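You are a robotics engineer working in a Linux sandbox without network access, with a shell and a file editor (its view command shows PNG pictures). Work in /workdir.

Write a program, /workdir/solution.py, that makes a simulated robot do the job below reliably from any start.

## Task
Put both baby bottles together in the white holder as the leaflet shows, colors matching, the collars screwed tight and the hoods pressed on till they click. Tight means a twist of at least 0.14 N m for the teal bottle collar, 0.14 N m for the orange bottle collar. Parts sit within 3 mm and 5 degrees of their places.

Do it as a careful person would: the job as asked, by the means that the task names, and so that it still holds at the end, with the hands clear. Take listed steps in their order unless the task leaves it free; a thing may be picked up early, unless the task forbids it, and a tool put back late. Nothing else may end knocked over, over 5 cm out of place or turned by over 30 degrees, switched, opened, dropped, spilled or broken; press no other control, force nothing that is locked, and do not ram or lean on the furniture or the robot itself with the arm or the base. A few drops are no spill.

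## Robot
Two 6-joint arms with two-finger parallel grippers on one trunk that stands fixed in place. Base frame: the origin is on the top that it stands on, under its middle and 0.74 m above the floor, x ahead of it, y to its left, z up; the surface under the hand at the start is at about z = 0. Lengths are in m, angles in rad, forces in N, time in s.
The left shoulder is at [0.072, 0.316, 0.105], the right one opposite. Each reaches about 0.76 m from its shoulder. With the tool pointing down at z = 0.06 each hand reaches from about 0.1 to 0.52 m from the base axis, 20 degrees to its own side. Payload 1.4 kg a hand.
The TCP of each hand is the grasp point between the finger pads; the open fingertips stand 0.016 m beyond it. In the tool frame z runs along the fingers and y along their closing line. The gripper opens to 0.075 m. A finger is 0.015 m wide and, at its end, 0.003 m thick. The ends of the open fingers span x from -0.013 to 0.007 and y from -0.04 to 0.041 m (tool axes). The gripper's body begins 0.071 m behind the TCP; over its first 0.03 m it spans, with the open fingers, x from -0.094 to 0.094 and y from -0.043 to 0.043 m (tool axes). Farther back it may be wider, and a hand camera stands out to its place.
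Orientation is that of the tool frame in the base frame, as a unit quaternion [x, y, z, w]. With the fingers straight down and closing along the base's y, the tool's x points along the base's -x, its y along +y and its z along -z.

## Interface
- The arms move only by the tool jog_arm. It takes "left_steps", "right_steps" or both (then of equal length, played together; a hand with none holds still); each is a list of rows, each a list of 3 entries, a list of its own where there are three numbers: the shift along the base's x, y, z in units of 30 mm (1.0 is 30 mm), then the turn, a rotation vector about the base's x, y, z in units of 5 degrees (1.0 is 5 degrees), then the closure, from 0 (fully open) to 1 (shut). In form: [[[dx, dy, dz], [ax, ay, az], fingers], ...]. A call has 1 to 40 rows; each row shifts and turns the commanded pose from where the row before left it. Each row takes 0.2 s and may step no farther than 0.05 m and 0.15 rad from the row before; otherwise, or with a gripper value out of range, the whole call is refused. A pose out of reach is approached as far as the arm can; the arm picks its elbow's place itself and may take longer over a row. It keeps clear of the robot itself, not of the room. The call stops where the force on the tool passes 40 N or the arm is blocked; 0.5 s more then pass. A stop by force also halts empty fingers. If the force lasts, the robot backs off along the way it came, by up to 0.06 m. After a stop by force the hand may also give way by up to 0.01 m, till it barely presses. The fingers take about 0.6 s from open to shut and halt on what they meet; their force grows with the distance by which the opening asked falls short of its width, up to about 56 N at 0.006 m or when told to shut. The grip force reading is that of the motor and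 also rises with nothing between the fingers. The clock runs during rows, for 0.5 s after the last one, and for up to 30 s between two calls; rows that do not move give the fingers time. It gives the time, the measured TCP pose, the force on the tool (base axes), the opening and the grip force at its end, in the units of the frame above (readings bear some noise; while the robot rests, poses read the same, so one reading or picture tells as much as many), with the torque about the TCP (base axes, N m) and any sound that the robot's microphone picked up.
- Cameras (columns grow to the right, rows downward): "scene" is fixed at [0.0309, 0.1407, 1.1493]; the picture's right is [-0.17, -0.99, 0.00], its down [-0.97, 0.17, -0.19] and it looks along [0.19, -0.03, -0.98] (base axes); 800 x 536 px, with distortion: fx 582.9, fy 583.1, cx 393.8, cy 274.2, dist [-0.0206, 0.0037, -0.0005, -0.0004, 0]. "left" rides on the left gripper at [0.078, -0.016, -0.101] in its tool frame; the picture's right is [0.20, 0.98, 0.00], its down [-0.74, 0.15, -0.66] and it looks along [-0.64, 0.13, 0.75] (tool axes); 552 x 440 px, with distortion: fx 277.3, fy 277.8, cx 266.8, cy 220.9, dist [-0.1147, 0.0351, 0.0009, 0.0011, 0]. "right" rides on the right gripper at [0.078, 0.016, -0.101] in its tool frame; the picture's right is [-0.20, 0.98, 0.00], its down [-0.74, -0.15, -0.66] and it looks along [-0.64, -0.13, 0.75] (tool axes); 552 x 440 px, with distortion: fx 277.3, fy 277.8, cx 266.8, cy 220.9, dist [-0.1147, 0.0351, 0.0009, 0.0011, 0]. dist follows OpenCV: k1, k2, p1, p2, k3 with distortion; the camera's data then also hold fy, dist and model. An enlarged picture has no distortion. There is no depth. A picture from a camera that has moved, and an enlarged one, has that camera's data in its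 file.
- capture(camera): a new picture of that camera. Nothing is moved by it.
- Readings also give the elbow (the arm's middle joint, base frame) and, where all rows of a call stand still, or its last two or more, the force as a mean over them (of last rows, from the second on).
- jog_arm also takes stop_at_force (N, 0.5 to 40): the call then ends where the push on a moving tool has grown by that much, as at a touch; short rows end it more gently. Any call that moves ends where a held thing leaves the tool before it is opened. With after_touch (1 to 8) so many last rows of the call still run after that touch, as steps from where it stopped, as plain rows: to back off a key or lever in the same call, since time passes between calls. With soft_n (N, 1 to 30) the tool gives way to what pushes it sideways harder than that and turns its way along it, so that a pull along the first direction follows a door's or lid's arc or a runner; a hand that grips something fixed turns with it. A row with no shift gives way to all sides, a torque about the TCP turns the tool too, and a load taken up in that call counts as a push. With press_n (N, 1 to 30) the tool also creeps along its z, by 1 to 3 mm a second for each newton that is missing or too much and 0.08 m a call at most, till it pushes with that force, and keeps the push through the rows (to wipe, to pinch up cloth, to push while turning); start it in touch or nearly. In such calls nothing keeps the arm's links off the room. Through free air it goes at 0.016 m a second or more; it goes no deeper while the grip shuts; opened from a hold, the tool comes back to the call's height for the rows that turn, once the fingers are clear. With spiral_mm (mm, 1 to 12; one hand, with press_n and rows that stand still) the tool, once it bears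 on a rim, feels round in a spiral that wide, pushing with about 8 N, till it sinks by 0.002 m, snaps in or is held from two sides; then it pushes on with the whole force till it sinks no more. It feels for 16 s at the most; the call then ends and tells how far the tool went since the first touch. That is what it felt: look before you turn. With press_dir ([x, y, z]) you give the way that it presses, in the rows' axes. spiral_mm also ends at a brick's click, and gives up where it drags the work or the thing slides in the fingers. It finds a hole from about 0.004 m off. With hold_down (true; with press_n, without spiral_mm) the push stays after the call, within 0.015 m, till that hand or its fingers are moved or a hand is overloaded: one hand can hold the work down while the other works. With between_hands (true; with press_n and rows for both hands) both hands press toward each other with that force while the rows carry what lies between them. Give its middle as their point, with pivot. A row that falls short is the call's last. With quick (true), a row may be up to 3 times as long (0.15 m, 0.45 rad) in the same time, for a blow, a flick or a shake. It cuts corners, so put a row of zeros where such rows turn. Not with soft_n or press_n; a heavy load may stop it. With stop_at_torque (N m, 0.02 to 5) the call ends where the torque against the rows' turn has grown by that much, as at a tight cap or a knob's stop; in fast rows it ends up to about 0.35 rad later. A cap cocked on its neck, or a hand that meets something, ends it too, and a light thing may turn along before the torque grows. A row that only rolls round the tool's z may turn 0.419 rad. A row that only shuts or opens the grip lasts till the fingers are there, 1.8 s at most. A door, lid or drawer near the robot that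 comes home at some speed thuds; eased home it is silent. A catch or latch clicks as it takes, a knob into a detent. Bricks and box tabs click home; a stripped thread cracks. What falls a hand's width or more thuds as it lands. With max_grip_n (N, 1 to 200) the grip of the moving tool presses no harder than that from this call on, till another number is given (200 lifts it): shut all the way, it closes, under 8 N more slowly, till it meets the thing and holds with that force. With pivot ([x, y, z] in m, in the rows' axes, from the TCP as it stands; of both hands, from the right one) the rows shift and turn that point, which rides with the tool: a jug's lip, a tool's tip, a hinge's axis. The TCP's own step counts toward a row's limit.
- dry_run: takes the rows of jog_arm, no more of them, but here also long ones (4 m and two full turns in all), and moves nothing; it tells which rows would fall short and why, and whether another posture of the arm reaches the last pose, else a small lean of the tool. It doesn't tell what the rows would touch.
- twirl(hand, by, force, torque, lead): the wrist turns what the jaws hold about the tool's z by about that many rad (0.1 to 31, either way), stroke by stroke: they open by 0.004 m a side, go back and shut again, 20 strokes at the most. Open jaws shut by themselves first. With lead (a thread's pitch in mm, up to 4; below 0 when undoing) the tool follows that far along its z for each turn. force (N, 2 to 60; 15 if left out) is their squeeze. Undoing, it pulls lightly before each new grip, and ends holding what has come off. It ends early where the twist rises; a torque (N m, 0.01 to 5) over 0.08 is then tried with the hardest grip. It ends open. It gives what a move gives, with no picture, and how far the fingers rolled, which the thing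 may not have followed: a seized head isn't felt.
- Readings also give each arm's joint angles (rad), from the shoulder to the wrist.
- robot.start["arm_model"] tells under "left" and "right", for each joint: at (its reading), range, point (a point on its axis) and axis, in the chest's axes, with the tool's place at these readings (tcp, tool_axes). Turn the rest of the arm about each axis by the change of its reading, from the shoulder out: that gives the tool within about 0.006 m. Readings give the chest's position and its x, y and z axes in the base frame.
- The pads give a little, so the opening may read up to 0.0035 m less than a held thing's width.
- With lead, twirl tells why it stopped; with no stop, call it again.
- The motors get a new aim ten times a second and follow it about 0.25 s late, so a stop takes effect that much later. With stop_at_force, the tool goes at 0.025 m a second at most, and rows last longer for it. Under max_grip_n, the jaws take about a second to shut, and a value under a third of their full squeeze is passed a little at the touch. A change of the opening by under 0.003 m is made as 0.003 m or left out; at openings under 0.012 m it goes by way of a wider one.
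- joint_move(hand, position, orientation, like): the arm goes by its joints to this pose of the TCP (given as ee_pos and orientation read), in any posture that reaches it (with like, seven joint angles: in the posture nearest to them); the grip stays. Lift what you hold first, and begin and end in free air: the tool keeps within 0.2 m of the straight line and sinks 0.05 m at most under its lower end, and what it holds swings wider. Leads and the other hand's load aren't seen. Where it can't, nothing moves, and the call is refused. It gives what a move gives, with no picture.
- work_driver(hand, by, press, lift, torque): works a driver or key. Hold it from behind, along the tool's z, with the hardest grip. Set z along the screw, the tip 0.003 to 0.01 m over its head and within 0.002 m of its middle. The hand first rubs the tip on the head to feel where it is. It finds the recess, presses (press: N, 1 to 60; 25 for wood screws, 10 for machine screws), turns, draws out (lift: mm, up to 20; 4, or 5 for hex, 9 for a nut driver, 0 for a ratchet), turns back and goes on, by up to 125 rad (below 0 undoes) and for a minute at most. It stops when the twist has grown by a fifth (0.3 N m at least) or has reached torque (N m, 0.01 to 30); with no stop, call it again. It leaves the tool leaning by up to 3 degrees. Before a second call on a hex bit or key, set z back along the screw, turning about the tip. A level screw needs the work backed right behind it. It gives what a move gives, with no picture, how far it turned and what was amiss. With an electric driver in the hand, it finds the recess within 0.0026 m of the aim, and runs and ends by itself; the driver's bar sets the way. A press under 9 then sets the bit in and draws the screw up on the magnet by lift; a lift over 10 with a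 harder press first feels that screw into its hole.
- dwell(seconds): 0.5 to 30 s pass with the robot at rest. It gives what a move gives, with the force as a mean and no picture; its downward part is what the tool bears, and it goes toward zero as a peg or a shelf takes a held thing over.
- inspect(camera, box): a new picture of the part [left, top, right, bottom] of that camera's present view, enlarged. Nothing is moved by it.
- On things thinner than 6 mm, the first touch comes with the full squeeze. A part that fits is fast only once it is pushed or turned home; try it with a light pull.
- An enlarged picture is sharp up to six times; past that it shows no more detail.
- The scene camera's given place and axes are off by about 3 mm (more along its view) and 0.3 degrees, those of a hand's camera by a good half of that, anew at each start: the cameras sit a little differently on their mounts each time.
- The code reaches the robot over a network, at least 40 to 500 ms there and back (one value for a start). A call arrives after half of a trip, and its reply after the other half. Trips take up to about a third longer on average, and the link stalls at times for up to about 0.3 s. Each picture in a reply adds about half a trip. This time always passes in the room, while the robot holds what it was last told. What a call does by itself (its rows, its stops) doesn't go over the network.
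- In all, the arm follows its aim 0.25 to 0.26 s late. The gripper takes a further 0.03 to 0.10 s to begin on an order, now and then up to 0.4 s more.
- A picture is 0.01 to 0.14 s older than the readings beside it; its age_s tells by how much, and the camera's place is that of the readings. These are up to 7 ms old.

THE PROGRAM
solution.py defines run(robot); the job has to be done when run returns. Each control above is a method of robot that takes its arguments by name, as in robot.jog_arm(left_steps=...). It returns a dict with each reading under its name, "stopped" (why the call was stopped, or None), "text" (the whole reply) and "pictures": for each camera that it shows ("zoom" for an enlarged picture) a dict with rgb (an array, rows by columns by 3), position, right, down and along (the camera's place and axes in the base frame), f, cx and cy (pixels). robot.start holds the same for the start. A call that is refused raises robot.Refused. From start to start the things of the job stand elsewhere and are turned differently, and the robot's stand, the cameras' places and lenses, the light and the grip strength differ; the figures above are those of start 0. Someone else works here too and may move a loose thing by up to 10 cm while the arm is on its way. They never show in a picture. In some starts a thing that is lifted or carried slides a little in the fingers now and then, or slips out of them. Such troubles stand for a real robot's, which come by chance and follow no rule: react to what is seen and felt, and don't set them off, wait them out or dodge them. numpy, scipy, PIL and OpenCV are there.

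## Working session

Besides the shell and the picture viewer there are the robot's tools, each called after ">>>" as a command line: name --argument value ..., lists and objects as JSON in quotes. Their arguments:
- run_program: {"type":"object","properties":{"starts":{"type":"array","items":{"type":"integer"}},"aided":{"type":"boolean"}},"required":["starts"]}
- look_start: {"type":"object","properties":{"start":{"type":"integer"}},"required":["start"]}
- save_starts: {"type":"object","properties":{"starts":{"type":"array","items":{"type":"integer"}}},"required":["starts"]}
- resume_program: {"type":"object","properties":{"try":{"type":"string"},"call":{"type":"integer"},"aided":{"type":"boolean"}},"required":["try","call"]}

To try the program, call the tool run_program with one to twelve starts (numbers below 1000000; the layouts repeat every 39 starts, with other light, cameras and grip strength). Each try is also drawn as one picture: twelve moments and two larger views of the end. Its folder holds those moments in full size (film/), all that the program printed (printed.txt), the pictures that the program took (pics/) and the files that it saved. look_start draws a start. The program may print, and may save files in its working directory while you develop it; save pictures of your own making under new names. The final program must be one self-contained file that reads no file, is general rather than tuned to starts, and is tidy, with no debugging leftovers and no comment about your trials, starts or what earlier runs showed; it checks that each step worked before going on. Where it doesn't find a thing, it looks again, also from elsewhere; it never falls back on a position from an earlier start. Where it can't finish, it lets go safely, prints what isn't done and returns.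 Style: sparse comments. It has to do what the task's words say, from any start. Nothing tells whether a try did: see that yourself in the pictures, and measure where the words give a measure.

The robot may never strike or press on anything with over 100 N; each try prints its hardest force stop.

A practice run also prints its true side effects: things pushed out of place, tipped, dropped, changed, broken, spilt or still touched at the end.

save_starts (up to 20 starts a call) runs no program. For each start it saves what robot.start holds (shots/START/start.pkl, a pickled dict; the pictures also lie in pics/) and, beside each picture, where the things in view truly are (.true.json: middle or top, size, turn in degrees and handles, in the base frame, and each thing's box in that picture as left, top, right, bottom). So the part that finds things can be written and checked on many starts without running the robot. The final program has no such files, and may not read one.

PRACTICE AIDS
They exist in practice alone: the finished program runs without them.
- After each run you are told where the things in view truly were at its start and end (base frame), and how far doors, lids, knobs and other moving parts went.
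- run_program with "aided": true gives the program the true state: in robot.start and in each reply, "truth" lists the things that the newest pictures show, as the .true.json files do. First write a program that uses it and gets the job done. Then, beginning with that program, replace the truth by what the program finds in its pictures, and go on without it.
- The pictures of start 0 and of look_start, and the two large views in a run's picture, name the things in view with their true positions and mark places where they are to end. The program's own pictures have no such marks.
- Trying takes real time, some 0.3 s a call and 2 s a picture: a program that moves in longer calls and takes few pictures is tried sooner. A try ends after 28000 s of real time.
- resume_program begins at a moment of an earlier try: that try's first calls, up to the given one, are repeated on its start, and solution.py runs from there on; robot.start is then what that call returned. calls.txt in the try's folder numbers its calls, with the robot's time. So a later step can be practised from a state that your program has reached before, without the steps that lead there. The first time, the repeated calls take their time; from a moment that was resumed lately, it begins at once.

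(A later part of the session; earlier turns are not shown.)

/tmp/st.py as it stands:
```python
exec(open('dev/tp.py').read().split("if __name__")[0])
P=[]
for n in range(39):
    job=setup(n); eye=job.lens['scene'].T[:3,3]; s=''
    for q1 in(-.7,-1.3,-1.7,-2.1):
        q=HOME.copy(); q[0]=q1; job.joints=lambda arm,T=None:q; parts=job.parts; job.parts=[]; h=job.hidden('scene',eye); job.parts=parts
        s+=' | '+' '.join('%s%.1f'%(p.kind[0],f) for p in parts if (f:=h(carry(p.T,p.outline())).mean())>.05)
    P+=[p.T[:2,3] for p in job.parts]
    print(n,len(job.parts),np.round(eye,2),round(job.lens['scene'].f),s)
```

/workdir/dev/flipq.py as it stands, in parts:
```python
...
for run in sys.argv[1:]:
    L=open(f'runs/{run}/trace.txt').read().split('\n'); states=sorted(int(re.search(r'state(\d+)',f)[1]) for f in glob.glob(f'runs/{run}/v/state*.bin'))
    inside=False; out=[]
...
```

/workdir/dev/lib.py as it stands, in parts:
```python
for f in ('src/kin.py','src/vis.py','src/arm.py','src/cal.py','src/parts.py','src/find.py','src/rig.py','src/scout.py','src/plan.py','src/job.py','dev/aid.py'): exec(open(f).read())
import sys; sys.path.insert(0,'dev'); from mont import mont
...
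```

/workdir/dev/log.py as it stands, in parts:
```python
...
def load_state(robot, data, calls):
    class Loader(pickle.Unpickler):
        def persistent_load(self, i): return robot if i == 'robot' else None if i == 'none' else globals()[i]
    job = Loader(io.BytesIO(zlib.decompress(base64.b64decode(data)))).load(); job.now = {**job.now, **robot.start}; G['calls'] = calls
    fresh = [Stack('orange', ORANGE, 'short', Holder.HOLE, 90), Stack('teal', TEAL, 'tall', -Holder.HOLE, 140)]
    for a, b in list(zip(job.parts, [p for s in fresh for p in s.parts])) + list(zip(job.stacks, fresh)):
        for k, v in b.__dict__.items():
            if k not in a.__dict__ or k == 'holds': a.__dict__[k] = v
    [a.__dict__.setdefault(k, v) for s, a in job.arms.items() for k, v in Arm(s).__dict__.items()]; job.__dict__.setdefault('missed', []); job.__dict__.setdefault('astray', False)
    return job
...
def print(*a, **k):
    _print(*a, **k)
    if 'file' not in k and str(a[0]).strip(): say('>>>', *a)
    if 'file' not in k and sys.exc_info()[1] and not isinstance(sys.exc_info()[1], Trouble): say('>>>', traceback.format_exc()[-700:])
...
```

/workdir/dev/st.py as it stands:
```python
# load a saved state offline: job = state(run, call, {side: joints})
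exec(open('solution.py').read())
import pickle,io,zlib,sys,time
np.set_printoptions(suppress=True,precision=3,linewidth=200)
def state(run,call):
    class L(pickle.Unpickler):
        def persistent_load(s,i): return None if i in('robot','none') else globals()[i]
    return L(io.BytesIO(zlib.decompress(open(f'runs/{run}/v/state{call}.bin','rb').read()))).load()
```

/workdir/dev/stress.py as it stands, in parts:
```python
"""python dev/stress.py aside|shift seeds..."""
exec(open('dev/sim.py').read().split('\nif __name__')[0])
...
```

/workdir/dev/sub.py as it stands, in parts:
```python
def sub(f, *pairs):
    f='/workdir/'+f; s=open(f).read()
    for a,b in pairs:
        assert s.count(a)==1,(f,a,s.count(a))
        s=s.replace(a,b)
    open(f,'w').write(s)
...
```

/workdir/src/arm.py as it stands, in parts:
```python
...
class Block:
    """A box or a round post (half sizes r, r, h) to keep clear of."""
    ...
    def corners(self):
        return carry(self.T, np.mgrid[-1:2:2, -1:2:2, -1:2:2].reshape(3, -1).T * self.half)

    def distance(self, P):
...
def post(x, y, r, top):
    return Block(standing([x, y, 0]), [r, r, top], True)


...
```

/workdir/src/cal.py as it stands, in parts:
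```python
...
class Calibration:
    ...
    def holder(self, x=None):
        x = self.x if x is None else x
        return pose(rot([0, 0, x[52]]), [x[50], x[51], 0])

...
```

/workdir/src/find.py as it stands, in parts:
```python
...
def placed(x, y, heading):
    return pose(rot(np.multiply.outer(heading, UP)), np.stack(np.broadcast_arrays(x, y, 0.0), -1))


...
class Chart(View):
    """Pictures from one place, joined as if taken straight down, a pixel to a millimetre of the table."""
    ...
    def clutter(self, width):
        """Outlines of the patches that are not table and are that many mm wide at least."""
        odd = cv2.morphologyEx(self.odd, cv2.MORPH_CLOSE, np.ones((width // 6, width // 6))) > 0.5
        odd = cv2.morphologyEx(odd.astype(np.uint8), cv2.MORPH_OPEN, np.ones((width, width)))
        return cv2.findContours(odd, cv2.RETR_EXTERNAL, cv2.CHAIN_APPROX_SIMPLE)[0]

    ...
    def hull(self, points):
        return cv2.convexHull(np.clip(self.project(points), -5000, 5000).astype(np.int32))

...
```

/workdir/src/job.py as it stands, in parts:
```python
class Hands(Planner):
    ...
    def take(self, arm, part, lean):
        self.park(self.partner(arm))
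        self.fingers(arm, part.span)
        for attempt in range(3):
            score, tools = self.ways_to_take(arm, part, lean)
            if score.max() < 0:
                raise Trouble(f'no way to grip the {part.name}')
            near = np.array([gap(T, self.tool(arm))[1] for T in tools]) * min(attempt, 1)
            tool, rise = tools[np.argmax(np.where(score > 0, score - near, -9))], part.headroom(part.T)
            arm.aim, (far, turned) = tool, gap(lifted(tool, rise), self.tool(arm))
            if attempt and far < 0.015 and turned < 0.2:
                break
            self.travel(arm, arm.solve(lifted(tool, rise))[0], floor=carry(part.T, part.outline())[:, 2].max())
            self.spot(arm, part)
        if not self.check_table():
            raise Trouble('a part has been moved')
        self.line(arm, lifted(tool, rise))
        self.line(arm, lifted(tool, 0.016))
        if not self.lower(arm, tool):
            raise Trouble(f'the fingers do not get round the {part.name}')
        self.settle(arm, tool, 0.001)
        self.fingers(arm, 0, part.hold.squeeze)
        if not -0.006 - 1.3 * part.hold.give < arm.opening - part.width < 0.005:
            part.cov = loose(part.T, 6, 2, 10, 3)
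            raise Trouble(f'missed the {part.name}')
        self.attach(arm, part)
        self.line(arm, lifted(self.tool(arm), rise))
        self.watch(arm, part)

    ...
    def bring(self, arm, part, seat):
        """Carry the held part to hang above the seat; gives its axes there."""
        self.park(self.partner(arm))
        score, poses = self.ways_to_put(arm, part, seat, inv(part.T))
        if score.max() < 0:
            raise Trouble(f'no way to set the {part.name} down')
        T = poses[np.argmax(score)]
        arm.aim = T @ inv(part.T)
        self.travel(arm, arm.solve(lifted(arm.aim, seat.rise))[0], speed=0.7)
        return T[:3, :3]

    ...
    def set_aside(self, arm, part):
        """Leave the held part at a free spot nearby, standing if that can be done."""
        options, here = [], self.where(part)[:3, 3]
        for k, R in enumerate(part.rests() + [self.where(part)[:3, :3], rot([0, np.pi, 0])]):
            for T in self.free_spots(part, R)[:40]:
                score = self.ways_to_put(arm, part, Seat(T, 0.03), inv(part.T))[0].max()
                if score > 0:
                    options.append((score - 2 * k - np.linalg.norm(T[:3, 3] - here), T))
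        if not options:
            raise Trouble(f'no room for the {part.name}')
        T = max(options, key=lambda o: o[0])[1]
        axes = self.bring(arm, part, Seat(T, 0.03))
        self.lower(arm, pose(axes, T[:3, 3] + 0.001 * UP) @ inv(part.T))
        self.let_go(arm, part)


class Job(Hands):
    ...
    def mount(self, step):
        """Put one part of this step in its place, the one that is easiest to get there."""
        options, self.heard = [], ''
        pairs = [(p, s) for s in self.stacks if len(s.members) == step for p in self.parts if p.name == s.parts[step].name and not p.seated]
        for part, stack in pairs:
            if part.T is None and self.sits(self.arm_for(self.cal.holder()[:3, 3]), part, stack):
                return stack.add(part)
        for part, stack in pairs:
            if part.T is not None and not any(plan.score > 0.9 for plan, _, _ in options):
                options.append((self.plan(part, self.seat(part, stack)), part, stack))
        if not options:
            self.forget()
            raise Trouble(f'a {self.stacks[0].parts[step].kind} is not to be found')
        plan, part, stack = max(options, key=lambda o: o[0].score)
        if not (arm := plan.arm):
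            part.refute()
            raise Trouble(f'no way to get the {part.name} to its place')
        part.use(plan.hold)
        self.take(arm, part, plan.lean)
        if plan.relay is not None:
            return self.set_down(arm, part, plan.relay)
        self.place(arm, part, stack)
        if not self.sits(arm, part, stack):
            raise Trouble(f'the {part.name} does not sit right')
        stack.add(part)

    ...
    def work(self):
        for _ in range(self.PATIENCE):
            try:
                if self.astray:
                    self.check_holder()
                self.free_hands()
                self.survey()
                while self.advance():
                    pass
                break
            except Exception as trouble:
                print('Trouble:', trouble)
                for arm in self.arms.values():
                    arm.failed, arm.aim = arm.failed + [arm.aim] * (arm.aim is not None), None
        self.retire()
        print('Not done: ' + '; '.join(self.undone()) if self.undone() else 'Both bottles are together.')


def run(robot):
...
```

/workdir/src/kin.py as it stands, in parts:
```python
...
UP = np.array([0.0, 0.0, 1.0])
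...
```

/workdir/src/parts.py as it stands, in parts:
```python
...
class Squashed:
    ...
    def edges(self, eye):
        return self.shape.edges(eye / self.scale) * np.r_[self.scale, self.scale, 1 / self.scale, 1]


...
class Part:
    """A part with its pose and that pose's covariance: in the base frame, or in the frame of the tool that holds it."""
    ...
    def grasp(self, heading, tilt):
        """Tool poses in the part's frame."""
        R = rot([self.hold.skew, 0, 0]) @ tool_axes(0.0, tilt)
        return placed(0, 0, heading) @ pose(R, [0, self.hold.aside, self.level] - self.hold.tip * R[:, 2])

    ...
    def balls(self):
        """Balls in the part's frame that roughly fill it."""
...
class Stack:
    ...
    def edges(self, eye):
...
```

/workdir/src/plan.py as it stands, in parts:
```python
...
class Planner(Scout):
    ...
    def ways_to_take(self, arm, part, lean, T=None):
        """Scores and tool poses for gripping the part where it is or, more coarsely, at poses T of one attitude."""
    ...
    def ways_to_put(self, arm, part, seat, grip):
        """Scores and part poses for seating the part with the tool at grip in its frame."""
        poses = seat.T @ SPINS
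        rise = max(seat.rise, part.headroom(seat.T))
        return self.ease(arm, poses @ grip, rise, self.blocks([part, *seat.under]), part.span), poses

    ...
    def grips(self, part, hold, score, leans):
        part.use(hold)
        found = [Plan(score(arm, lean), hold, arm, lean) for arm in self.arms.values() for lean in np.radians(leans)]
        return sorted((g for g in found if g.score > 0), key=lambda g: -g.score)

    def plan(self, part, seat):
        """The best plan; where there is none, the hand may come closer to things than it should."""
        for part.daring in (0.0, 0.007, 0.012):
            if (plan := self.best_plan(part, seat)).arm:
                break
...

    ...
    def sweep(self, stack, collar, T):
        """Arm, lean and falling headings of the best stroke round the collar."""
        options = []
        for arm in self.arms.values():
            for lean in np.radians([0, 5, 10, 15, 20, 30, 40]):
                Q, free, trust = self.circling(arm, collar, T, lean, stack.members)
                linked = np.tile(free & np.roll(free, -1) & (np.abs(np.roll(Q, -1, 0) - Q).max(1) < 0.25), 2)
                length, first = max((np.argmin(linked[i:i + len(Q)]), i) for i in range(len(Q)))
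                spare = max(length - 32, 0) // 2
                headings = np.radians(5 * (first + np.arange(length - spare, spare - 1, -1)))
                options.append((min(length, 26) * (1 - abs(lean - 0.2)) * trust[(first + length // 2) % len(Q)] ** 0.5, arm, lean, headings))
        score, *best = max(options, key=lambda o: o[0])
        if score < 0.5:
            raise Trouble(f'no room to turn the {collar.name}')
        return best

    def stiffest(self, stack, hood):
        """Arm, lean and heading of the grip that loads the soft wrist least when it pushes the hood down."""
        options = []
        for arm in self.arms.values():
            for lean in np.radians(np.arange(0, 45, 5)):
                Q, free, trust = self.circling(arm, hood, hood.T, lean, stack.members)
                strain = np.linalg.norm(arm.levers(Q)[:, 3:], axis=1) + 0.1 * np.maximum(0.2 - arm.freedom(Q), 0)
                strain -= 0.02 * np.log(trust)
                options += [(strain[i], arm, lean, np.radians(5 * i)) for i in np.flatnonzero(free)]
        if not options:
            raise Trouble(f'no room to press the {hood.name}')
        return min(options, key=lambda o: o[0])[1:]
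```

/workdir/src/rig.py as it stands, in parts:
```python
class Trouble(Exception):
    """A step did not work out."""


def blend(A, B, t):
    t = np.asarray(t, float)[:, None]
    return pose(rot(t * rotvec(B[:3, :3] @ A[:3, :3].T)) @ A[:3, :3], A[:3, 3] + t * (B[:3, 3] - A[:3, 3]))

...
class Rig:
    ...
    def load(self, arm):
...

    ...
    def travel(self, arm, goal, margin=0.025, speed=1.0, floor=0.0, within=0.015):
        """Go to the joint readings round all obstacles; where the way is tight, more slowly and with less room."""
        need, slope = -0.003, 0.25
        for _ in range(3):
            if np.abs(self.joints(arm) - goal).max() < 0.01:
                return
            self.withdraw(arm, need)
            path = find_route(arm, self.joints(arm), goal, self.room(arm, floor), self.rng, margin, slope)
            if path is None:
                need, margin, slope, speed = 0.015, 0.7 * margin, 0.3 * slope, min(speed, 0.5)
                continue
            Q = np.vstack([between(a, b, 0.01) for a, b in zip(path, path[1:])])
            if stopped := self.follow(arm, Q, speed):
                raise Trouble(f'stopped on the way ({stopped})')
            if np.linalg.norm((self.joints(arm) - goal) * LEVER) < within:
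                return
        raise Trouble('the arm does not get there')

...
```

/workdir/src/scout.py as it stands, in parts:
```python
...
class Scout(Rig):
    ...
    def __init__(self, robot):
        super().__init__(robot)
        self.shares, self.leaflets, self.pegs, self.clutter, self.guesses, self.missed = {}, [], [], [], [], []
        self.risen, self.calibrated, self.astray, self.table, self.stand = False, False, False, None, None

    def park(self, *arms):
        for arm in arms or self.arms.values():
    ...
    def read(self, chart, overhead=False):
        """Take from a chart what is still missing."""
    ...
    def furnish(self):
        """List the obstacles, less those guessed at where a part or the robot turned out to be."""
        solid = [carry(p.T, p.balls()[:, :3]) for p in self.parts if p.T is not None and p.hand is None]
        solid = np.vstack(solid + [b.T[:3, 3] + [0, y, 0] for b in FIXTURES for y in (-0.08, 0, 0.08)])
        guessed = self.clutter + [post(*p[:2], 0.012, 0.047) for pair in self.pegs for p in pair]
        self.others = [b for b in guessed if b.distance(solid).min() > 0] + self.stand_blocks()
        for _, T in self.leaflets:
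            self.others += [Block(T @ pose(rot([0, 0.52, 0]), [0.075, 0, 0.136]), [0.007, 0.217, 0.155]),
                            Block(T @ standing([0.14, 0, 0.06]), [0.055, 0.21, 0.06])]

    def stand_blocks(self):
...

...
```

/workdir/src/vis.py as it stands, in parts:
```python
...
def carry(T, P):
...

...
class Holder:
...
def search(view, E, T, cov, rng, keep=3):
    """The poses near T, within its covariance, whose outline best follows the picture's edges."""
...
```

```bash
cd /workdir && ./mk; grep -v "holder v" runs/053_start178/trace.txt | cut -c1-260; ls runs/053_start178/v | grep -v '^[0-9]'; cat src/find.py
```

```text
   2    2 survey
   4    9  overview
  12   19   leaflets scene ['1.63(576,240)'] 
  13   19   read chart1 6s h1.00 s0.70 others 15 missing: ['short bottle', 'short vent', 'teat', 'orange collar', 'orange hood', 'tall bottle', 'tall vent', 'teat', 'teal collar', 'teal hood'] guess: []
  21   39   leaflets scene ['1.62(577,241)'] (581,244)
  21   39   read chart2 2s h1.00 s0.70 others 16 missing: ['short bottle', 'short vent', 'teat', 'orange collar', 'orange hood', 'tall bottle', 'tall vent', 'teat', 'teal collar', 'teal hood'] guess: []
  30   58   leaflets scene ['1.64(577,241)'] (581,244)
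  30   58   read chart3 2s h1.00 s0.70 others 16 missing: ['short bottle', 'short vent', 'teat', 'orange collar', 'orange hood', 'tall bottle', 'tall vent', 'teat', 'teal collar', 'teal hood'] guess: []
  34   70  calibrate L
  52  124   -> True
  53  129  calibrate R
  71  170   -> True
  75  178  overview
  83  190   leaflets scene ['1.64(579,242)'] (581,244)
  91  205   leaflets scene ['1.62(579,242)'] (581,244)
  91  205   read chart4 15s h1.00 s0.69 others 9 missing: ['short vent'] guess: ['tall bottle(391,451)', 'short vent(359,566)']
  91  205    + short bottle (173,541,45) t0 err(-3,-4,-0) T0
  91  205    + teat (298,391,19) t0 err(-1,-1,-0) T0
  91  205    + orange collar (241,30,10) t0 err(-1,-3,0) T0
  91  205    + orange hood (148,39,24) t0 err(-2,-3,-0) T0
  91  205    + tall bottle (273,561,70) t0 err(-2,-2,-0) T0
  91  205    + tall vent (182,297,13) t83 err(-2,-2,-0) T83
  91  205    + teat (412,191,19) t0 err(-1,-2,-0) T0
  91  205    + teal collar (140,-75,10) t0 err(-1,-3,-0) T0
  91  205    + teal hood (487,-54,24) t0 err(-1,-3,-0) T0
  98  229   leaflets scene ['1.58(579,242)'] (581,244)
  98  229   read chart5 4s h1.00 s0.69 others 9 missing: ['short vent'] guess: ['short vent(359,566)']
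 101  243  peer (394,494,0)
 105  250   read chart6 1s h1.00 s0.87 others 7 missing: ['short vent'] guess: ['short vent(359,564)']
 106  250   see short vent v47 l True  q0.68/1.00 q0.96/1.00 (375,519,17) t74 err(-4,-6,-0) T74
 106  250 plan short bottle _
 106  250  -> 0 None 0.00 None wNone
 106  250 plan tall bottle _
 106  250  -> 1.12 L 0.52 None w0.056
 106  250 take L tall bottle 0.52
 110  261  see tall bottle v48 l True  q0.59/0.78 q0.58/0.78 (270,560,67) t0 err(-5,-3,-3) T0
 115  268  lower True (-0.1,-1.0,0.3) [3. 4. 2.]
 117  272  shut 54.0
 120  276  see tall bottle v50 l True  q0.64/0.93 q0.64/0.93 (271,560,130) t0 err(-3,-3,-3) T1 in(0.2,-0.1,3.0) -30
 120  276 place L tall bottle teal-stack
 123  285  see tall bottle v51 l True  q0.85/0.92 q0.85/0.92 (288,276,121) t0 err(-0,-1,-1) T1 in(0.2,-0.2,3.4) -30
 128  290  see tall bottle v53 l True  q0.87/0.92 q0.87/0.92 (288,277,109) t0 err(-1,-2,-2) T0 in(0.2,-0.3,3.6) -30
 134  299  lower True (-0.0,-0.1,0.3) [2. 1. 1.]
 136  301  see tall bottle v55 l True  q0.87/0.72 q0.87/0.72 (289,276,77) t0 err(-1,-2,-1) T0 in(-0.1,-0.2,3.8) -30
 138  305 sits L tall bottle teal-stack
 140  306  see tall bottle v56 l True  q0.84/0.80 q0.84/0.80 (288,277,76) t0 err(-2,-1,0) T0
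 140  306  -> True
 140  306 plan short bottle _
 140  306  -> 0 None 0.00 None wNone
 140  306 >>> Trouble: no way to get the short bottle to its place
 142  310 survey
 146  316  overview
 154  328   leaflets scene ['1.64(579,242)'] (581,244)
 162  344   leaflets scene ['1.62(579,242)'] (581,244)
 162  344   read chart7 2s h1.00 s0.87 others 7 missing: ['short bottle'] guess: ['short bottle(388,388)', 'short bottle(173,542)']
 169  355   leaflets scene ['1.59(579,242)'] (581,244)
 169  355   read chart8 2s h1.00 s0.87 others 7 missing: ['short bottle'] guess: ['short bottle(388,388)', 'short bottle(173,542)']
 171  367  peer (173,541,0)
 174  373   read chart9 1s h1.00 s0.87 others 7 missing: ['short bottle'] guess: ['short bottle(173,542)']
 175  373   see short bottle v75 l True  q0.69/1.00 q0.69/1.00 (173,541,46) t1 err(-3,-4,1) T0
 175  373 plan short bottle _
 175  373  -> 0 None 0.00 None wNone
 175  373 >>> Trouble: no way to get the short bottle to its place
 178  382 >>> Not done: the short bottle is not on the orange side; the short vent is not on the orange side; the teat is not on the orange side; the orange collar is not on the orange side; the orange hood is not on the orange side; the tall vent is not on th
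 178  382 end 325 MB
chart1.jpg
chart1.npz
chart2.jpg
chart2.npz
chart3.jpg
chart3.npz
chart4.jpg
chart4.npz
chart5.jpg
chart5.npz
chart6.jpg
chart6.npz
chart7.jpg
chart7.npz
chart8.jpg
chart8.npz
chart9.jpg
chart9.npz
state106.bin
state140.bin
state142.bin
state175.bin
state2.bin


def ramp(x, lo, hi):
    return np.clip((x - lo) / (hi - lo), 0, 1)


def placed(x, y, heading):
    return pose(rot(np.multiply.outer(heading, UP)), np.stack(np.broadcast_arrays(x, y, 0.0), -1))


def flat(T):
    return placed(*T[:2, 3], np.arctan2(T[1, 0], T[0, 0]))


class Sheet:
    """A flat shape given by its corners."""

    def __init__(self, corners, tint):
        self.corners = C = np.array(corners, float)
        sides = zip(C, np.roll(C, -1, 0))
        self.E = np.vstack([line_edge(a, b, unit((a + b) / 2 - C.mean(0)), tint, int(np.linalg.norm(b - a) / 0.006)) for a, b in sides])

    def edges(self, eye):
        return self.E

    def fill(self, view, image, T):
        """The mean of the image over the sheet at each pose T, less what lies round its border."""
        (u, v), (a, b, _, d) = np.mgrid[-1:11, -1:9].reshape(2, -1, 1), self.corners
        P = (a + (b - a) * (u + 0.5) / 10 + (d - a) * (v + 0.5) / 8) @ np.swapaxes(T[:, :3, :3], 1, 2) + T[:, None, :3, 3]
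        return sample(image, view.project(P)) @ np.where((u % 11 < 10) & (v % 9 < 8), 1, -0.7).ravel() / 80


LEAFLET = Sheet([[0, -0.21, 0.006], [0, 0.21, 0.006], [0.15, 0.21, 0.267], [0.15, -0.21, 0.267]], WHITE)
STAND = Sheet([[-0.135, -0.034, 0.006], [0.135, -0.034, 0.006], [0.135, 0.034, 0.006], [-0.135, 0.034, 0.006]], GREEN)


def papery(view):
    """How much each pixel looks like printed paper: light, finely patterned and less brown than the table."""
    light, cold = view.logs(1)[..., 1], view.logs(2)[..., 2] - view.logs(2)[..., 0]
    table = view.project(np.mgrid[0.1:0.5:0.02, -0.3:0.3:0.02, 0:1].reshape(3, -1).T)
    brown = np.median(sample(cold, table[view.inside(table)][None]))
    grain = cv2.GaussianBlur(np.abs(light - cv2.GaussianBlur(light, (0, 0), 3)), (0, 0), 5)
    return ramp(cold - brown, 0.1, 0.35) * ramp(light, 3.6, 4.1) * (0.3 + 0.7 * ramp(grain, 0.012, 0.035))


class Chart(View):
    """Pictures from one place, joined as if taken straight down, a pixel to a millimetre of the table."""
    FAR, LEFT, SIZE = 0.95, 0.95, (1900, 1000)
    EITHER, HUE = np.float32([0, 0, 0.1, 0, 0, 0.3, 1]), 0.0

    def __init__(self, camera, eye):
        super().__init__(dict(rgb=np.zeros((*self.SIZE[::-1], 3), np.uint8), f=eye[2] * 1000, position=eye,
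                              cx=(self.LEFT - eye[1]) * 1000, cy=(self.FAR - eye[0]) * 1000,
                              right=[0, -1, 0], down=[-1, 0, 0], along=[0, 0, -1]))
        self.camera, self.known = camera, np.zeros((self.h, self.w), bool)

    def add(self, view, balls):
        """Fill in what the view shows past the balls."""
        K = lambda v: np.array([[v.f, 0, v.c[0]], [0, v.f, v.c[1]], [0, 0, 1]])
        H = K(self) @ self.T[:3, :3].T @ view.T[:3, :3] @ np.linalg.inv(K(view))
        ahead = np.add.outer(*(np.arange(n) * g for n, g in zip(self.SIZE[::-1], np.linalg.inv(H)[2, 1::-1]))) > -np.linalg.inv(H)[2, 2]
        new = (cv2.warpPerspective(view.past(balls), H, self.SIZE, flags=cv2.INTER_NEAREST) > 0) & ahead & ~self.known
        self.rgb[new] = cv2.warpPerspective(view.rgb, H, self.SIZE, flags=cv2.INTER_CUBIC)[new]
        self.known |= new

    def colour(self):
        """Maps of how much each pixel looks like each tint, judged against the table around it."""
        self.sure = cv2.erode(self.known.astype(np.uint8), np.ones((7, 7), np.uint8)).astype(np.float32)
        C = cv2.transform(self.logs(1), np.array([[1, -1, 0], [0, -1, 1], [0, 1, 0]]))
        grain = cv2.GaussianBlur(np.abs(C[..., 2] - cv2.GaussianBlur(C[..., 2], (0, 0), 4)), (0, 0), 3)
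        small, sure, middle = C[::4, ::4], self.sure[::4, ::4] > 0, np.s_[108:212, 112:362]
        table = wood = np.median(small[middle][sure[middle]] if sure[middle].sum() > 100 else small[sure], 0)
        vivid = float(np.clip(-wood[1] / 0.58, 0.85, 2.5))
        for sigma, within in ((15, [0.1, 0.25, 0.6]), (12, [0.05, 0.1, 0.5])):
            bare = (sure & (np.abs(small - table) < np.multiply(within, vivid)).all(2)).astype(np.float32)
            blur = lambda image: cv2.GaussianBlur(image, (0, 0), sigma)
            table = (blur(small * bare[..., None]) + 1e-3 * wood) / (blur(bare) + 1e-3)[..., None]
        C -= cv2.resize(table.astype(np.float32), self.SIZE)
        C /= np.float32([vivid ** 0.5, vivid, 1])
        red, blue, light = np.moveaxis(C, 2, 0)
        pale, cold, lit = blue - 2 * red - 0.2 * light, ramp(-red, 0.27, 0.37), ramp(light, -1.0, -0.7)
        mild = (1 - cold) * ramp(-red, -0.3, -0.15) * lit
        self.maps = {TEAL: ramp(-red - blue, -0.05, 0.2) * ramp(-red, 0.3, 0.5),
                     ORANGE: ramp(red, 0.06, 0.18) * ramp(1.5 * np.minimum(red, 0.3) - blue, 0.35, 0.5),
                     BLUE: ramp(blue + red, 0.0, 0.12) * ramp(blue, 0.3, 0.5) * ramp(-red, 0.22, 0.34),
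                     GREEN: cold * ramp(red, -0.8, -0.6) * ramp(-blue, -0.62, -0.5) * ramp(blue, 0.08, 0.25) * lit,
                     WHITE: ramp(pale, 0.2, 0.45) * mild, CREAM: ramp(pale, 0.08, 0.22) * mild}
        for image in self.maps.values():
            image *= self.sure
        self.odd = (np.hypot(red, blue) > 0.4).astype(np.float32) * lit * self.sure
        self.busy = ramp(grain, 0.025, 0.05) * ramp(-np.hypot(red, blue), -0.5, -0.35) * self.sure
        top = np.argwhere(cv2.morphologyEx(bare, cv2.MORPH_OPEN, np.ones((9, 9))))
        self.table = np.zeros_like(self.sure, np.uint8)
        if len(top):
            cv2.fillPoly(self.table, [cv2.convexHull(4 * top[:, ::-1].astype(np.int32))], 1)
        for image in (self.odd, self.busy, self.maps[ORANGE]):
            image *= self.table
        self.near = cv2.dilate(self.table, np.ones((121, 121)))

    def shed(self):
        """Free the colour maps."""
        self.blurs, self.maps, self.odd, self.busy = {}, {}, None, None

    def on_table(self, p):
        return -0.1 < p[0] < 0.8 and sample(self.near, self.project([[[*p[:2], 0]]]))[0, 0] > 0.5

    def bare(self, P):
        """Whether the points (m, n, 3) lie over the table, 0.05 m or more from its edge."""
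        return sample(cv2.erode(self.table, np.ones((101, 101))), self.project(P * [1, 1, 0])) > 0.5

    def clutter(self, width):
        """Outlines of the patches that are not table and are that many mm wide at least."""
        odd = cv2.morphologyEx(self.odd, cv2.MORPH_CLOSE, np.ones((width // 6, width // 6))) > 0.5
        odd = cv2.morphologyEx(odd.astype(np.uint8), cv2.MORPH_OPEN, np.ones((width, width)))
        return cv2.findContours(odd, cv2.RETR_EXTERNAL, cv2.CHAIN_APPROX_SIMPLE)[0]

    def plain(self, points):
        """Whether the chart shows an even ground at all the points."""
        uv = self.project(points)[None]
        return sample(self.sure, uv).min() > 0.5 and np.ptp(sample(self.logs(1), uv)[..., 1]) < 0.2

    def tube_ends(self, T):
        """Whether a blue tube along the z of T ends at its origin; None if that is hidden."""
        uv = self.project(carry(T, np.outer([0.04, 0.012, -0.014, -0.028], UP)))[None]
        stem, tip, *beyond = sample(cv2.dilate(self.maps[BLUE], np.ones((5, 5))), uv)[0]
        if sample(self.sure, uv)[0, 1:3].min() > 0.5:
            return bool(tip >= 0.4 * stem and min(beyond) < 0.3)

    def hidden(self, P):
        return sample(self.sure, self.project(P)[None])[0] < 0.5

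    def outline(self, shape, T):
        T = inv(self.T) @ T
        E = shape.edges(inv(T)[:3, 3])
        E = E[E[:, 9] != SHADE]
        uv, n, C = image_edges(self, E, T)
        weight = np.linalg.norm(self.pixel(C + 0.001 * E[:, 3:6] @ T[:3, :3].T) - uv, axis=1)
        return uv, n, E[:, 9].astype(int), weight, self.T[2, 3] - C[:, 2].mean()

    def hull(self, points):
        return cv2.convexHull(np.clip(self.project(points), -5000, 5000).astype(np.int32))

    def cover(self, hull, grow):
        for image in (self.sure, self.odd, self.busy, *self.maps.values()):
            cv2.fillPoly(image, [hull], 0)
            cv2.polylines(image, [hull], True, 0, 2 * grow)

    def seeds(self, tint, size):
        """Pixels amid patches of the tint that are about that many mm wide."""
        image = np.maximum(self.maps[tint], 0.6 * self.busy) if tint == CREAM else self.maps[tint]
        small = cv2.resize(image, None, fx=0.25, fy=0.25, interpolation=cv2.INTER_AREA)
        small = cv2.GaussianBlur(small, (0, 0), size / 12) - cv2.GaussianBlur(small, (0, 0), size / 5)
        peaks = (small == cv2.dilate(small, np.ones((int(size / 8) * 2 + 1,) * 2))) & (small > 0.05)
        uv = np.argwhere(peaks)[:, ::-1] * 4 + 1.5
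        return uv[np.argsort(-small[peaks])]

    def slide(self, shape, T, reach, step):
        """How well its tints fill the shape's outline at best, and where, when it is slid over the table from T."""
        uv, n, tints, weight, height = self.outline(shape, T)
        shifts = np.stack(np.meshgrid(*[np.arange(-reach, reach + 1, step)] * 2), -1).reshape(-1, 1, 2)
        score = np.zeros(len(shifts))
        for tint in np.unique(tints):
            pick = np.flatnonzero(tints == tint)[::2]
            inner, outer = (sample(self.maps[tint], uv[pick] + shifts + n[pick] * d * step) for d in (-1.0, 0.8))
            edge = self.edginess(uv[pick] + shifts, n[pick], tint, 2.0) * sample(self.sure, uv[pick] + shifts)
            score += (inner * (1 - outer) + edge) @ weight[pick] / weight.sum()
        best = np.argmax(score)
        return score[best], shifted(T, np.r_[-shifts[best, 0, ::-1], 0] * (self.T[2, 3] - height) / self.f)

    def support(self, shape, T):
        """Share of the visible outline that the picture bears out, that outline's length and its share of the whole."""
        uv, n, tints, weight, _ = self.outline(shape, T)
        seen = weight * sample(self.sure, uv[None])[0]
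        edge = np.clip(responses(self, uv, n, tints, 1.3, 2).max(1), 0, None) ** 2
        inner = uv - np.multiply.outer([3, 6], n)
        fill = np.choose(tints, [sample(self.maps[tint], inner).max(0) for tint in range(SHADE)])
        return seen @ ((0.5 + 0.5 * fill) * edge / (edge + 0.07 ** 2)) / (seen.sum() + 1e-9), seen.sum(), seen.sum() / weight.sum()

    def match(self, shape, tint, rest, size, reach, step, turns, rng, most=8):
        """Sightings (share borne out, length and share of the outline seen, pose) of a shape that rests on the table in the given way."""
        round = isinstance(shape, Lathe)
        middle = carry(rest, shape.edges(9 * UP)[:, :3]).mean(0)
        spots = [p for p in self.at_height(self.seeds(tint, size), middle[2]) if self.on_table(p)]
        found, out = [], []
        for spot in spots[:most]:
            starts = placed(*spot[:2], turns[:1] if round and abs(rest[2, 2]) > 0.99 else turns) @ shifted(rest, -middle * [1, 1, 0])
            found.append(max((self.slide(shape, T, reach, step) for T in starts), key=lambda s: s[0]))
        for score, T in sorted(found, key=lambda s: -s[0])[:4]:
            if score > 0.15:
                T = self.slide(shape, T, reach // 2, step)[1]
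                cov = loose(T, step, 1.0, np.degrees(turns[1] - turns[0]) / 2, 0.3, round)
                T = self.T @ Fit(self, shape, inv(self.T) @ T, cov, self.hidden, rng).T
                share, length, seen = self.support(shape, T)
                if seen > 0.4:
                    out.append((share, length, seen, T))
        return sorted(out, key=lambda s: -s[1] * (s[0] - 0.3))
```

```bash
cd /workdir && ./mk dev/log.py && cat > /tmp/t6.py <<'EOF'
exec(open('dev/st.py').read())
j=state('053_start178',175)
p=j.stacks[0].parts[0]
for b in j.others: print(b.T[:3,3], b.half, b.round, 'dist %.3f'%b.distance(carry(p.T,p.balls()[:,:3])).min())
print([(w,T[:2,3]) for w,T in j.leaflets], j.stand[:2,3], j.pegs)
take = lambda arm, lean: j.ways_to_take(arm, p, lean)[0].max()
seat=j.seat(p,j.stacks[0])
put = lambda arm, lean: j.ways_to_put(arm, p, seat, p.grasp(0.0, lean))[0].max()
print([(g.arm.side,round(np.degrees(g.lean)),round(g.score,2)) for g in j.grips(p,p.holds[0],take,np.arange(-60,91,10))])
print([(g.arm.side,round(np.degrees(g.lean)),round(g.score,2)) for g in j.grips(p,p.holds[0],put,np.arange(0,91,10))])
im=cv2.imread('runs/053_start178/v/chart8.jpg'); d=np.load('runs/053_start178/v/chart8.npz'); c=Chart('scene',d['eye'])
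for b in j.others: cv2.polylines(im,[c.hull(b.corners()*[1,1,0])],True,(255,0,255),2)
cv2.imwrite('/tmp/m.png',cv2.convertScaleAbs(im[150:950,150:1250],alpha=1.5))
EOF
OMP_NUM_THREADS=1 python /tmp/t6.py; ./mk
```

```text
[0.27  0.157 0.   ] [0.061 0.049 0.14 ] False dist 0.305
[0.521 0.015 0.   ] [0.011 0.022 0.033] False dist 0.589
[0.406 0.474 0.   ] [0.012 0.012 0.047] True dist 0.210
[0.406 0.529 0.   ] [0.012 0.012 0.047] True dist 0.200
[ 0.406  0.429 -0.01 ] [0.135 0.034 0.016] False dist 0.178
[0.557 0.241 0.136] [0.007 0.217 0.155] False dist 0.284
[0.622 0.244 0.06 ] [0.055 0.21  0.06 ] False dist 0.375
[(np.float64(1.5859207577107934), array([0.483, 0.237]))] [0.406 0.429] [array([[0.406, 0.474, 0.   ],
       [0.406, 0.529, 0.   ]])]
[('left', 30, np.float64(1.12)), ('left', 40, np.float64(1.12)), ('left', 20, np.float64(1.12)), ('left', 50, np.float64(1.12)), ('left', -40, np.float64(1.1)), ('left', 10, np.float64(1.1)), ('left', -30, np.float64(1.1)), ('left', -50, np.float64(1.1)), ('left', -20, np.float64(1.1)), ('left', -10, np.float64(1.09)), ('left', 0, np.float64(1.08)), ('left', 60, np.float64(1.07)), ('left', -60, np.float64(0.8)), ('left', 70, np.float64(0.08))]
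[]
```

View /tmp/m.png

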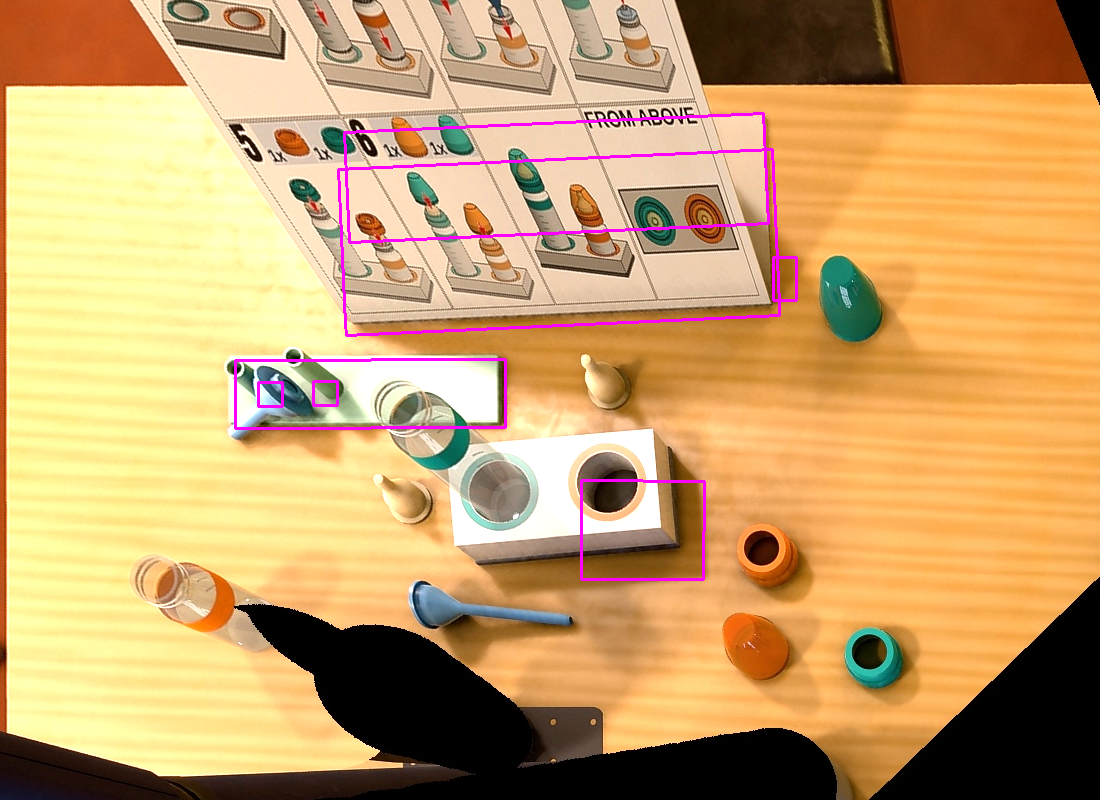

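```bash
cd /workdir; ./mk dev/log.py && cat > /tmp/t7.py <<'EOF'
exec(open('dev/st.py').read())
import glob,re,os
for run in sorted(os.listdir('runs')):
    if run<'038': continue
    states=sorted(int(re.search(r'state(\d+)',f)[1]) for f in glob.glob(f'runs/{run}/v/state*.bin'))
    seen={}
    for s in states[1:]:
        try: j=state(run,s)
        except Exception as e: break
        solid=np.vstack([carry(p.T,p.balls()[:,:3]) for p in j.parts if p.T is not None and p.hand is None]+[carry(j.cal.holder(),Holder().edges(UP)[:,:3])])
        for b in j.others:
            if any(b is c for c in j.clutter):
                d=b.distance(solid).min(); k=tuple((b.T[:2,3]*100).round().astype(int).tolist())
                if d<.16 and k not in seen: seen[k]='%s %dx%d d%d'%(k,*(2000*b.half[:2]),1000*d)
        if s>states[min(2,len(states)-1)]: break
    if seen: print(run,' | '.join(seen.values()),flush=True)
EOF
OMP_NUM_THREADS=1 timeout 300 python /tmp/t7.py; ./mk
```

```text
038_start122 (7, 1) 40x29 d-3
038_start125 (17, -26) 13x18 d104 | (16, -17) 51x45 d76 | (18, 16) 42x34 d148 | (19, -4) 45x29 d51 | (33, 9) 26x50 d53 | (41, -6) 21x23 d46 | (42, -34) 53x30 d134 | (44, -25) 55x60 d63
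038_start129 (58, -55) 21x23 d105 | (66, -42) 40x46 d26 | (39, -38) 14x19 d140 | (57, -57) 112x83 d69
038_start130 (59, -13) 229x517 d55 | (-2, 3) 65x25 d94 | (9, -69) 121x23 d126 | (52, -27) 93x126 d78 | (57, -34) 14x14 d151
039_start133 (7, 0) 16x15 d12
039_start135 (24, -55) 24x30 d83 | (31, -55) 25x23 d95
039_start137 (28, -34) 16x46 d14
046_start152 (-1, -4) 21x27 d65
046_start175 (38, 3) 23x14 d14 | (55, 7) 23x30 d98
046_start196 (19, -37) 51x46 d93 | (24, 6) 60x44 d74 | (27, -37) 54x38 d93 | (30, -38) 31x27 d130 | (36, -26) 30x57 d109 | (41, -4) 38x46 d113
046_start197 (-3, 3) 16x18 d113 | (24, -65) 28x30 d158
048_start160 (15, -47) 19x14 d12
048_start174 (28, -61) 96x93 d104 | (28, -38) 37x83 d5
053_start178 (27, 16) 95x126 d-47 | (52, 1) 24x44 d36
```

```bash
cd /workdir && rm -rf src_old10; cp -r src src_old10; python - <<'EOF'
exec(open('dev/sub.py').read())
sub('src/rig.py',('''    """A step did not work out."""
''','''    """A step did not work out."""


class Cramped(Trouble):
    """There seems to be no room for a step."""
'''),("raise Trouble('the arm does not get there')","raise Cramped('the arm does not get there')"))
sub('src/plan.py',("raise Trouble(f'no room to turn","raise Cramped(f'no room to turn"),("raise Trouble(f'no room to press","raise Cramped(f'no room to press"))
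sub('src/job.py',("raise Trouble(f'no way to grip","raise Cramped(f'no way to grip"),("raise Trouble(f'no way to set","raise Cramped(f'no way to set"),
("raise Trouble(f'no room for","raise Cramped(f'no room for"),("raise Trouble(f'no way to get","raise Cramped(f'no way to get"),
("""                    arm.failed, arm.aim = arm.failed + [arm.aim] * (arm.aim is not None), None
""","""                    arm.failed, arm.aim = arm.failed + [arm.aim] * (arm.aim is not None), None
                if isinstance(trouble, Cramped):
                    self.shadow = min(self.shadow + 0.03, 0.12)
                    self.furnish()
"""))
sub('src/scout.py',("""self.stand = False, False, False, None, None
""","""self.stand = False, False, False, None, None
        self.shadow = 0.0  # Unknown patches this close to known things are taken for their shadows.
"""),
("""those guessed at where a part or the robot turned out to be""","""those guessed at where a part, the holder or the robot turned out to be"""),
("""        solid = np.vstack(solid + [b.T""","""        solid += [carry(self.cal.holder(), Holder().edges(UP)[:, :3])] * self.holder_found
        solid = np.vstack(solid + [b.T"""),
("""        guessed = self.clutter + [post(*p[:2], 0.012, 0.047) for pair in self.pegs for p in pair]
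        self.others = [b for b in guessed if b.distance(solid).min() > 0] + self.stand_blocks()
""","""        pegs = [post(*p[:2], 0.012, 0.047) for pair in self.pegs for p in pair]
        self.others = [b for b in self.clutter + pegs if b.distance(solid).min() > self.shadow * (b not in pegs)] + self.stand_blocks()
"""))
EOF
sed -i "s/job.__dict__.setdefault('astray', False)/job.__dict__.setdefault('astray', False); job.__dict__.setdefault('shadow', 0.0)/" dev/log.py
./mk dev/log.py; cat > /tmp/t6.py <<'EOF'
exec(open('dev/st.py').read())
for c in (106,140,175):
    j=state('053_start178',c); j.shadow=0.; j.furnish()
    p=j.stacks[0].parts[0]
    pl=j.plan(p,j.seat(p,j.stacks[0])); print(c,len(j.others),pl.score,pl.arm and pl.arm.side,pl.lean)
EOF
OMP_NUM_THREADS=1 python /tmp/t6.py; ./mk; grep -n "class Holder" -A32 src/vis.py; cat dev/last.py
```

```text
106 6 1.2901216509659128 left 0.3490658503988659
140 6 1.3083637570598012 left 0.3490658503988659
175 6 1.3083945923430653 left 0.3490658503988659
111:class Holder:
112-    HALF, TOP, HOLE, RING, BORE = (0.0996, 0.0476), 0.032, 0.052, 0.0377, 0.0305
113-
114-    def edges(self, eye):
115-        (a, b), z = self.HALF, self.TOP
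116-        E = []
117-        for x, tint in ((-self.HOLE, TEAL), (self.HOLE, ORANGE)):
118-            E += [circle_edge(self.RING, z, tint, 1, 48, (x, 0)), circle_edge(self.BORE, z, tint, -1, 32, (x, 0))]
119-        for s in (-1, 1):
120-            if s * eye[1] < b:
121-                E.append(line_edge([-a, s * b, z], [a, s * b, z], [0, s, 0], WHITE, 40))
122-            if s * eye[0] < a:
123-                E.append(line_edge([s * a, -b, z], [s * a, b, z], [s, 0, 0], WHITE, 20))
124-        return np.vstack(E)
125-
126-    def hides(self, eye, P, reach, grow):
127-        """Whether the points lie below the top and behind or inside the block."""
128-        d = P - eye
129-        ta, tb = (np.array([[-self.HALF[0], -self.HALF[1], 0], [*self.HALF, self.TOP + grow]])[:, None] - eye) / (d + 1e-12)
130-        return np.minimum(ta, tb).max(1) < np.minimum(np.maximum(ta, tb).min(1), reach)
131-
132-
133-class Lathe:
134-    """A solid of revolution; profile, rings (r, z, tint, side of the tint) and the creases seen from close by in mm."""
135-
136-    def __init__(self, profile, tint, rings=(), creases=()):
137-        P = np.array(profile, float) / 1000
138-        self.P = np.vstack([[0, P[0, 1]], P, [0, P[-1, 1]]])
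139-        self.step = np.diff(self.P, axis=0)
140-        self.normal = unit(self.step[:, ::-1] * [1, -1])
141-        self.tint = np.broadcast_to(tint, len(self.step))
142-        self.rings, self.radius, self.height = rings, P[:, 0].max(), P[-1, 1]
143-        self.close = [(r, z, SHADE, 0) for r, z in creases] + [ring for ring in rings if ring[3]]
# python dev/last.py RUN... : the last hand pictures of each run (stack after the vents, teats, collars, hoods) -> /tmp/m.png
import sys,glob,os,cv2
sys.path.insert(0,'dev'); from mont import mont
ims=[]
for run in sys.argv[2:]:
    F=sorted(glob.glob(f'runs/{run}/pics/*.png'),key=lambda f:int(os.path.basename(f).split('_')[0]))[-int(sys.argv[1]):]
    for f in F:
        im=cv2.imread(f); k=190/max(im.shape[:2]); im=cv2.resize(im,None,fx=k,fy=k,interpolation=cv2.INTER_AREA)
        cv2.putText(im,run[-3:]+':'+os.path.basename(f)[:3],(3,14),0,.45,(0,255,255),1); ims.append(im)
mont(ims,'/tmp/m.png',10)
```

```bash
cd /workdir && python - <<'EOF'
s=open('dev/stress.py').read()
s=s.replace("    else:\n        g=","""    elif mode=='phantom':
        g=np.random.default_rng(n); job.PATIENCE=8; real=list(job.clutter)
        for P in [job.cal.holder()[:3,3]]*2+[p.T[:3,3] for p in g.permutation(job.parts)[:3]]:
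            for _ in range(99):
                a=g.uniform(0,7); b=Block(placed(*(P[:2]+g.uniform(.05,.16)*np.array([np.cos(a),np.sin(a)])),g.uniform(0,3)),[.05,.06,.14]); job.clutter.append(b); job.furnish()
                if b in job.others: break
                job.clutter.pop()
        Part.refute=lambda s:None
        _p=print; print=pr; job.work(); print=_p; LOG=[l[:60] for l in LOG]
    else:
        g=""")
open('dev/stress.py','w').write(s)
EOF
export OMP_NUM_THREADS=1; (timeout 200 python dev/stress.py phantom 0 2 4 6 8 10 > /tmp/a.txt 2>&1 & timeout 200 python dev/stress.py phantom 1 3 5 7 9 22 > /tmp/b.txt 2>&1; wait); sort -n /tmp/a.txt /tmp/b.txt | cut -c1-620; python dev/last.py 10 052_start177 052_start18[0-7] 2>&1 || python dev/last.py 10 $(ls runs | grep ^052 | grep -v 178)
```

```text
0 409 calls 564s cpu 35s Trouble: no way to get the short vent to its place @mount<ad | Both bottles are together.
1 543 calls 740s cpu 62s Both bottles are together.
2 442 calls 643s cpu 114s Both bottles are together.
3 420 calls 556s cpu 23s Trouble: no way to get the short bottle to its place @mount< | Both bottles are together.
4 398 calls 569s cpu 21s Trouble: the arm does not get there @travel<clear_view<holde | Both bottles are together.
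5 435 calls 628s cpu 36s Both bottles are together.
6 444 calls 597s cpu 21s Trouble: no way to set the orange hood down @bring<set_down< | Both bottles are together.
7 424 calls 592s cpu 20s Trouble: no way to get the short bottle to its place @mount< | Both bottles are together.
```

```bash
cd /workdir && cp /tmp/m.png /tmp/m1.png; ./mk; cp solution.py dev/solution_054.py; ./simall
```

```text
39
```

View /tmp/m.png

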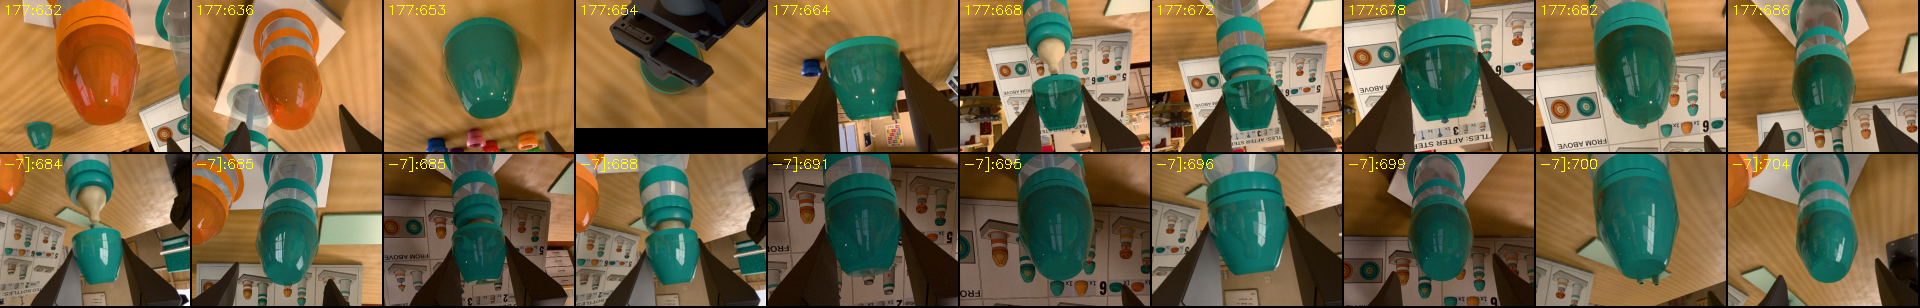

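```bash
cd /workdir && cmp solution.py dev/solution_054.py && echo same && tail -4 solution.py && grep -c "truth\|open(" solution.py; diff dev/solution_052.py solution.py; ls runs | tail -3
```

```text
same


def run(robot):
    Job(robot).work()
0
1106a1107,1110
> class Cramped(Trouble):
>     """There seems to be no room for a step."""
> 
> 
1269c1273
<         raise Trouble('the arm does not get there')
---
>         raise Cramped('the arm does not get there')
1436a1441
>         self.shadow = 0.0  # Unknown patches this close to known things are taken for their shadows.
1605c1610
<         """List the obstacles, less those guessed at where a part or the robot turned out to be."""
---
>         """List the obstacles, less those guessed at where a part, the holder or the robot turned out to be."""
1606a1612
>         solid += [carry(self.cal.holder(), Holder().edges(UP)[:, :3])] * self.holder_found
1608,1609c1614,1615
<         guessed = self.clutter + [post(*p[:2], 0.012, 0.047) for pair in self.pegs for p in pair]
<         self.others = [b for b in guessed if b.distance(solid).min() > 0] + self.stand_blocks()
---
>         pegs = [post(*p[:2], 0.012, 0.047) for pair in self.pegs for p in pair]
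>         self.others = [b for b in self.clutter + pegs if b.distance(solid).min() > self.shadow * (b not in pegs)] + self.stand_blocks()
1878c1884
<             raise Trouble(f'no room to turn the {collar.name}')
---
>             raise Cramped(f'no room to turn the {collar.name}')
1891c1897
<             raise Trouble(f'no room to press the {hood.name}')
---
>             raise Cramped(f'no room to press the {hood.name}')
1918c1924
<                 raise Trouble(f'no way to grip the {part.name}')
---
>                 raise Cramped(f'no way to grip the {part.name}')
1964c1970
<             raise Trouble(f'no way to set the {part.name} down')
---
>             raise Cramped(f'no way to set the {part.name} down')
1998c2004
<             raise Trouble(f'no room for the {part.name}')
---
>             raise Cramped(f'no room for the {part.name}')
2094c2100
<             raise Trouble(f'no way to get the {part.name} to its place')
---
>             raise Cramped(f'no way to get the {part.name} to its place')
2252a2259,2261
>                 if isinstance(trouble, Cramped):
>                     self.shadow = min(self.shadow + 0.03, 0.12)
>                     self.furnish()
052_start186
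052_start187
053_start178
```

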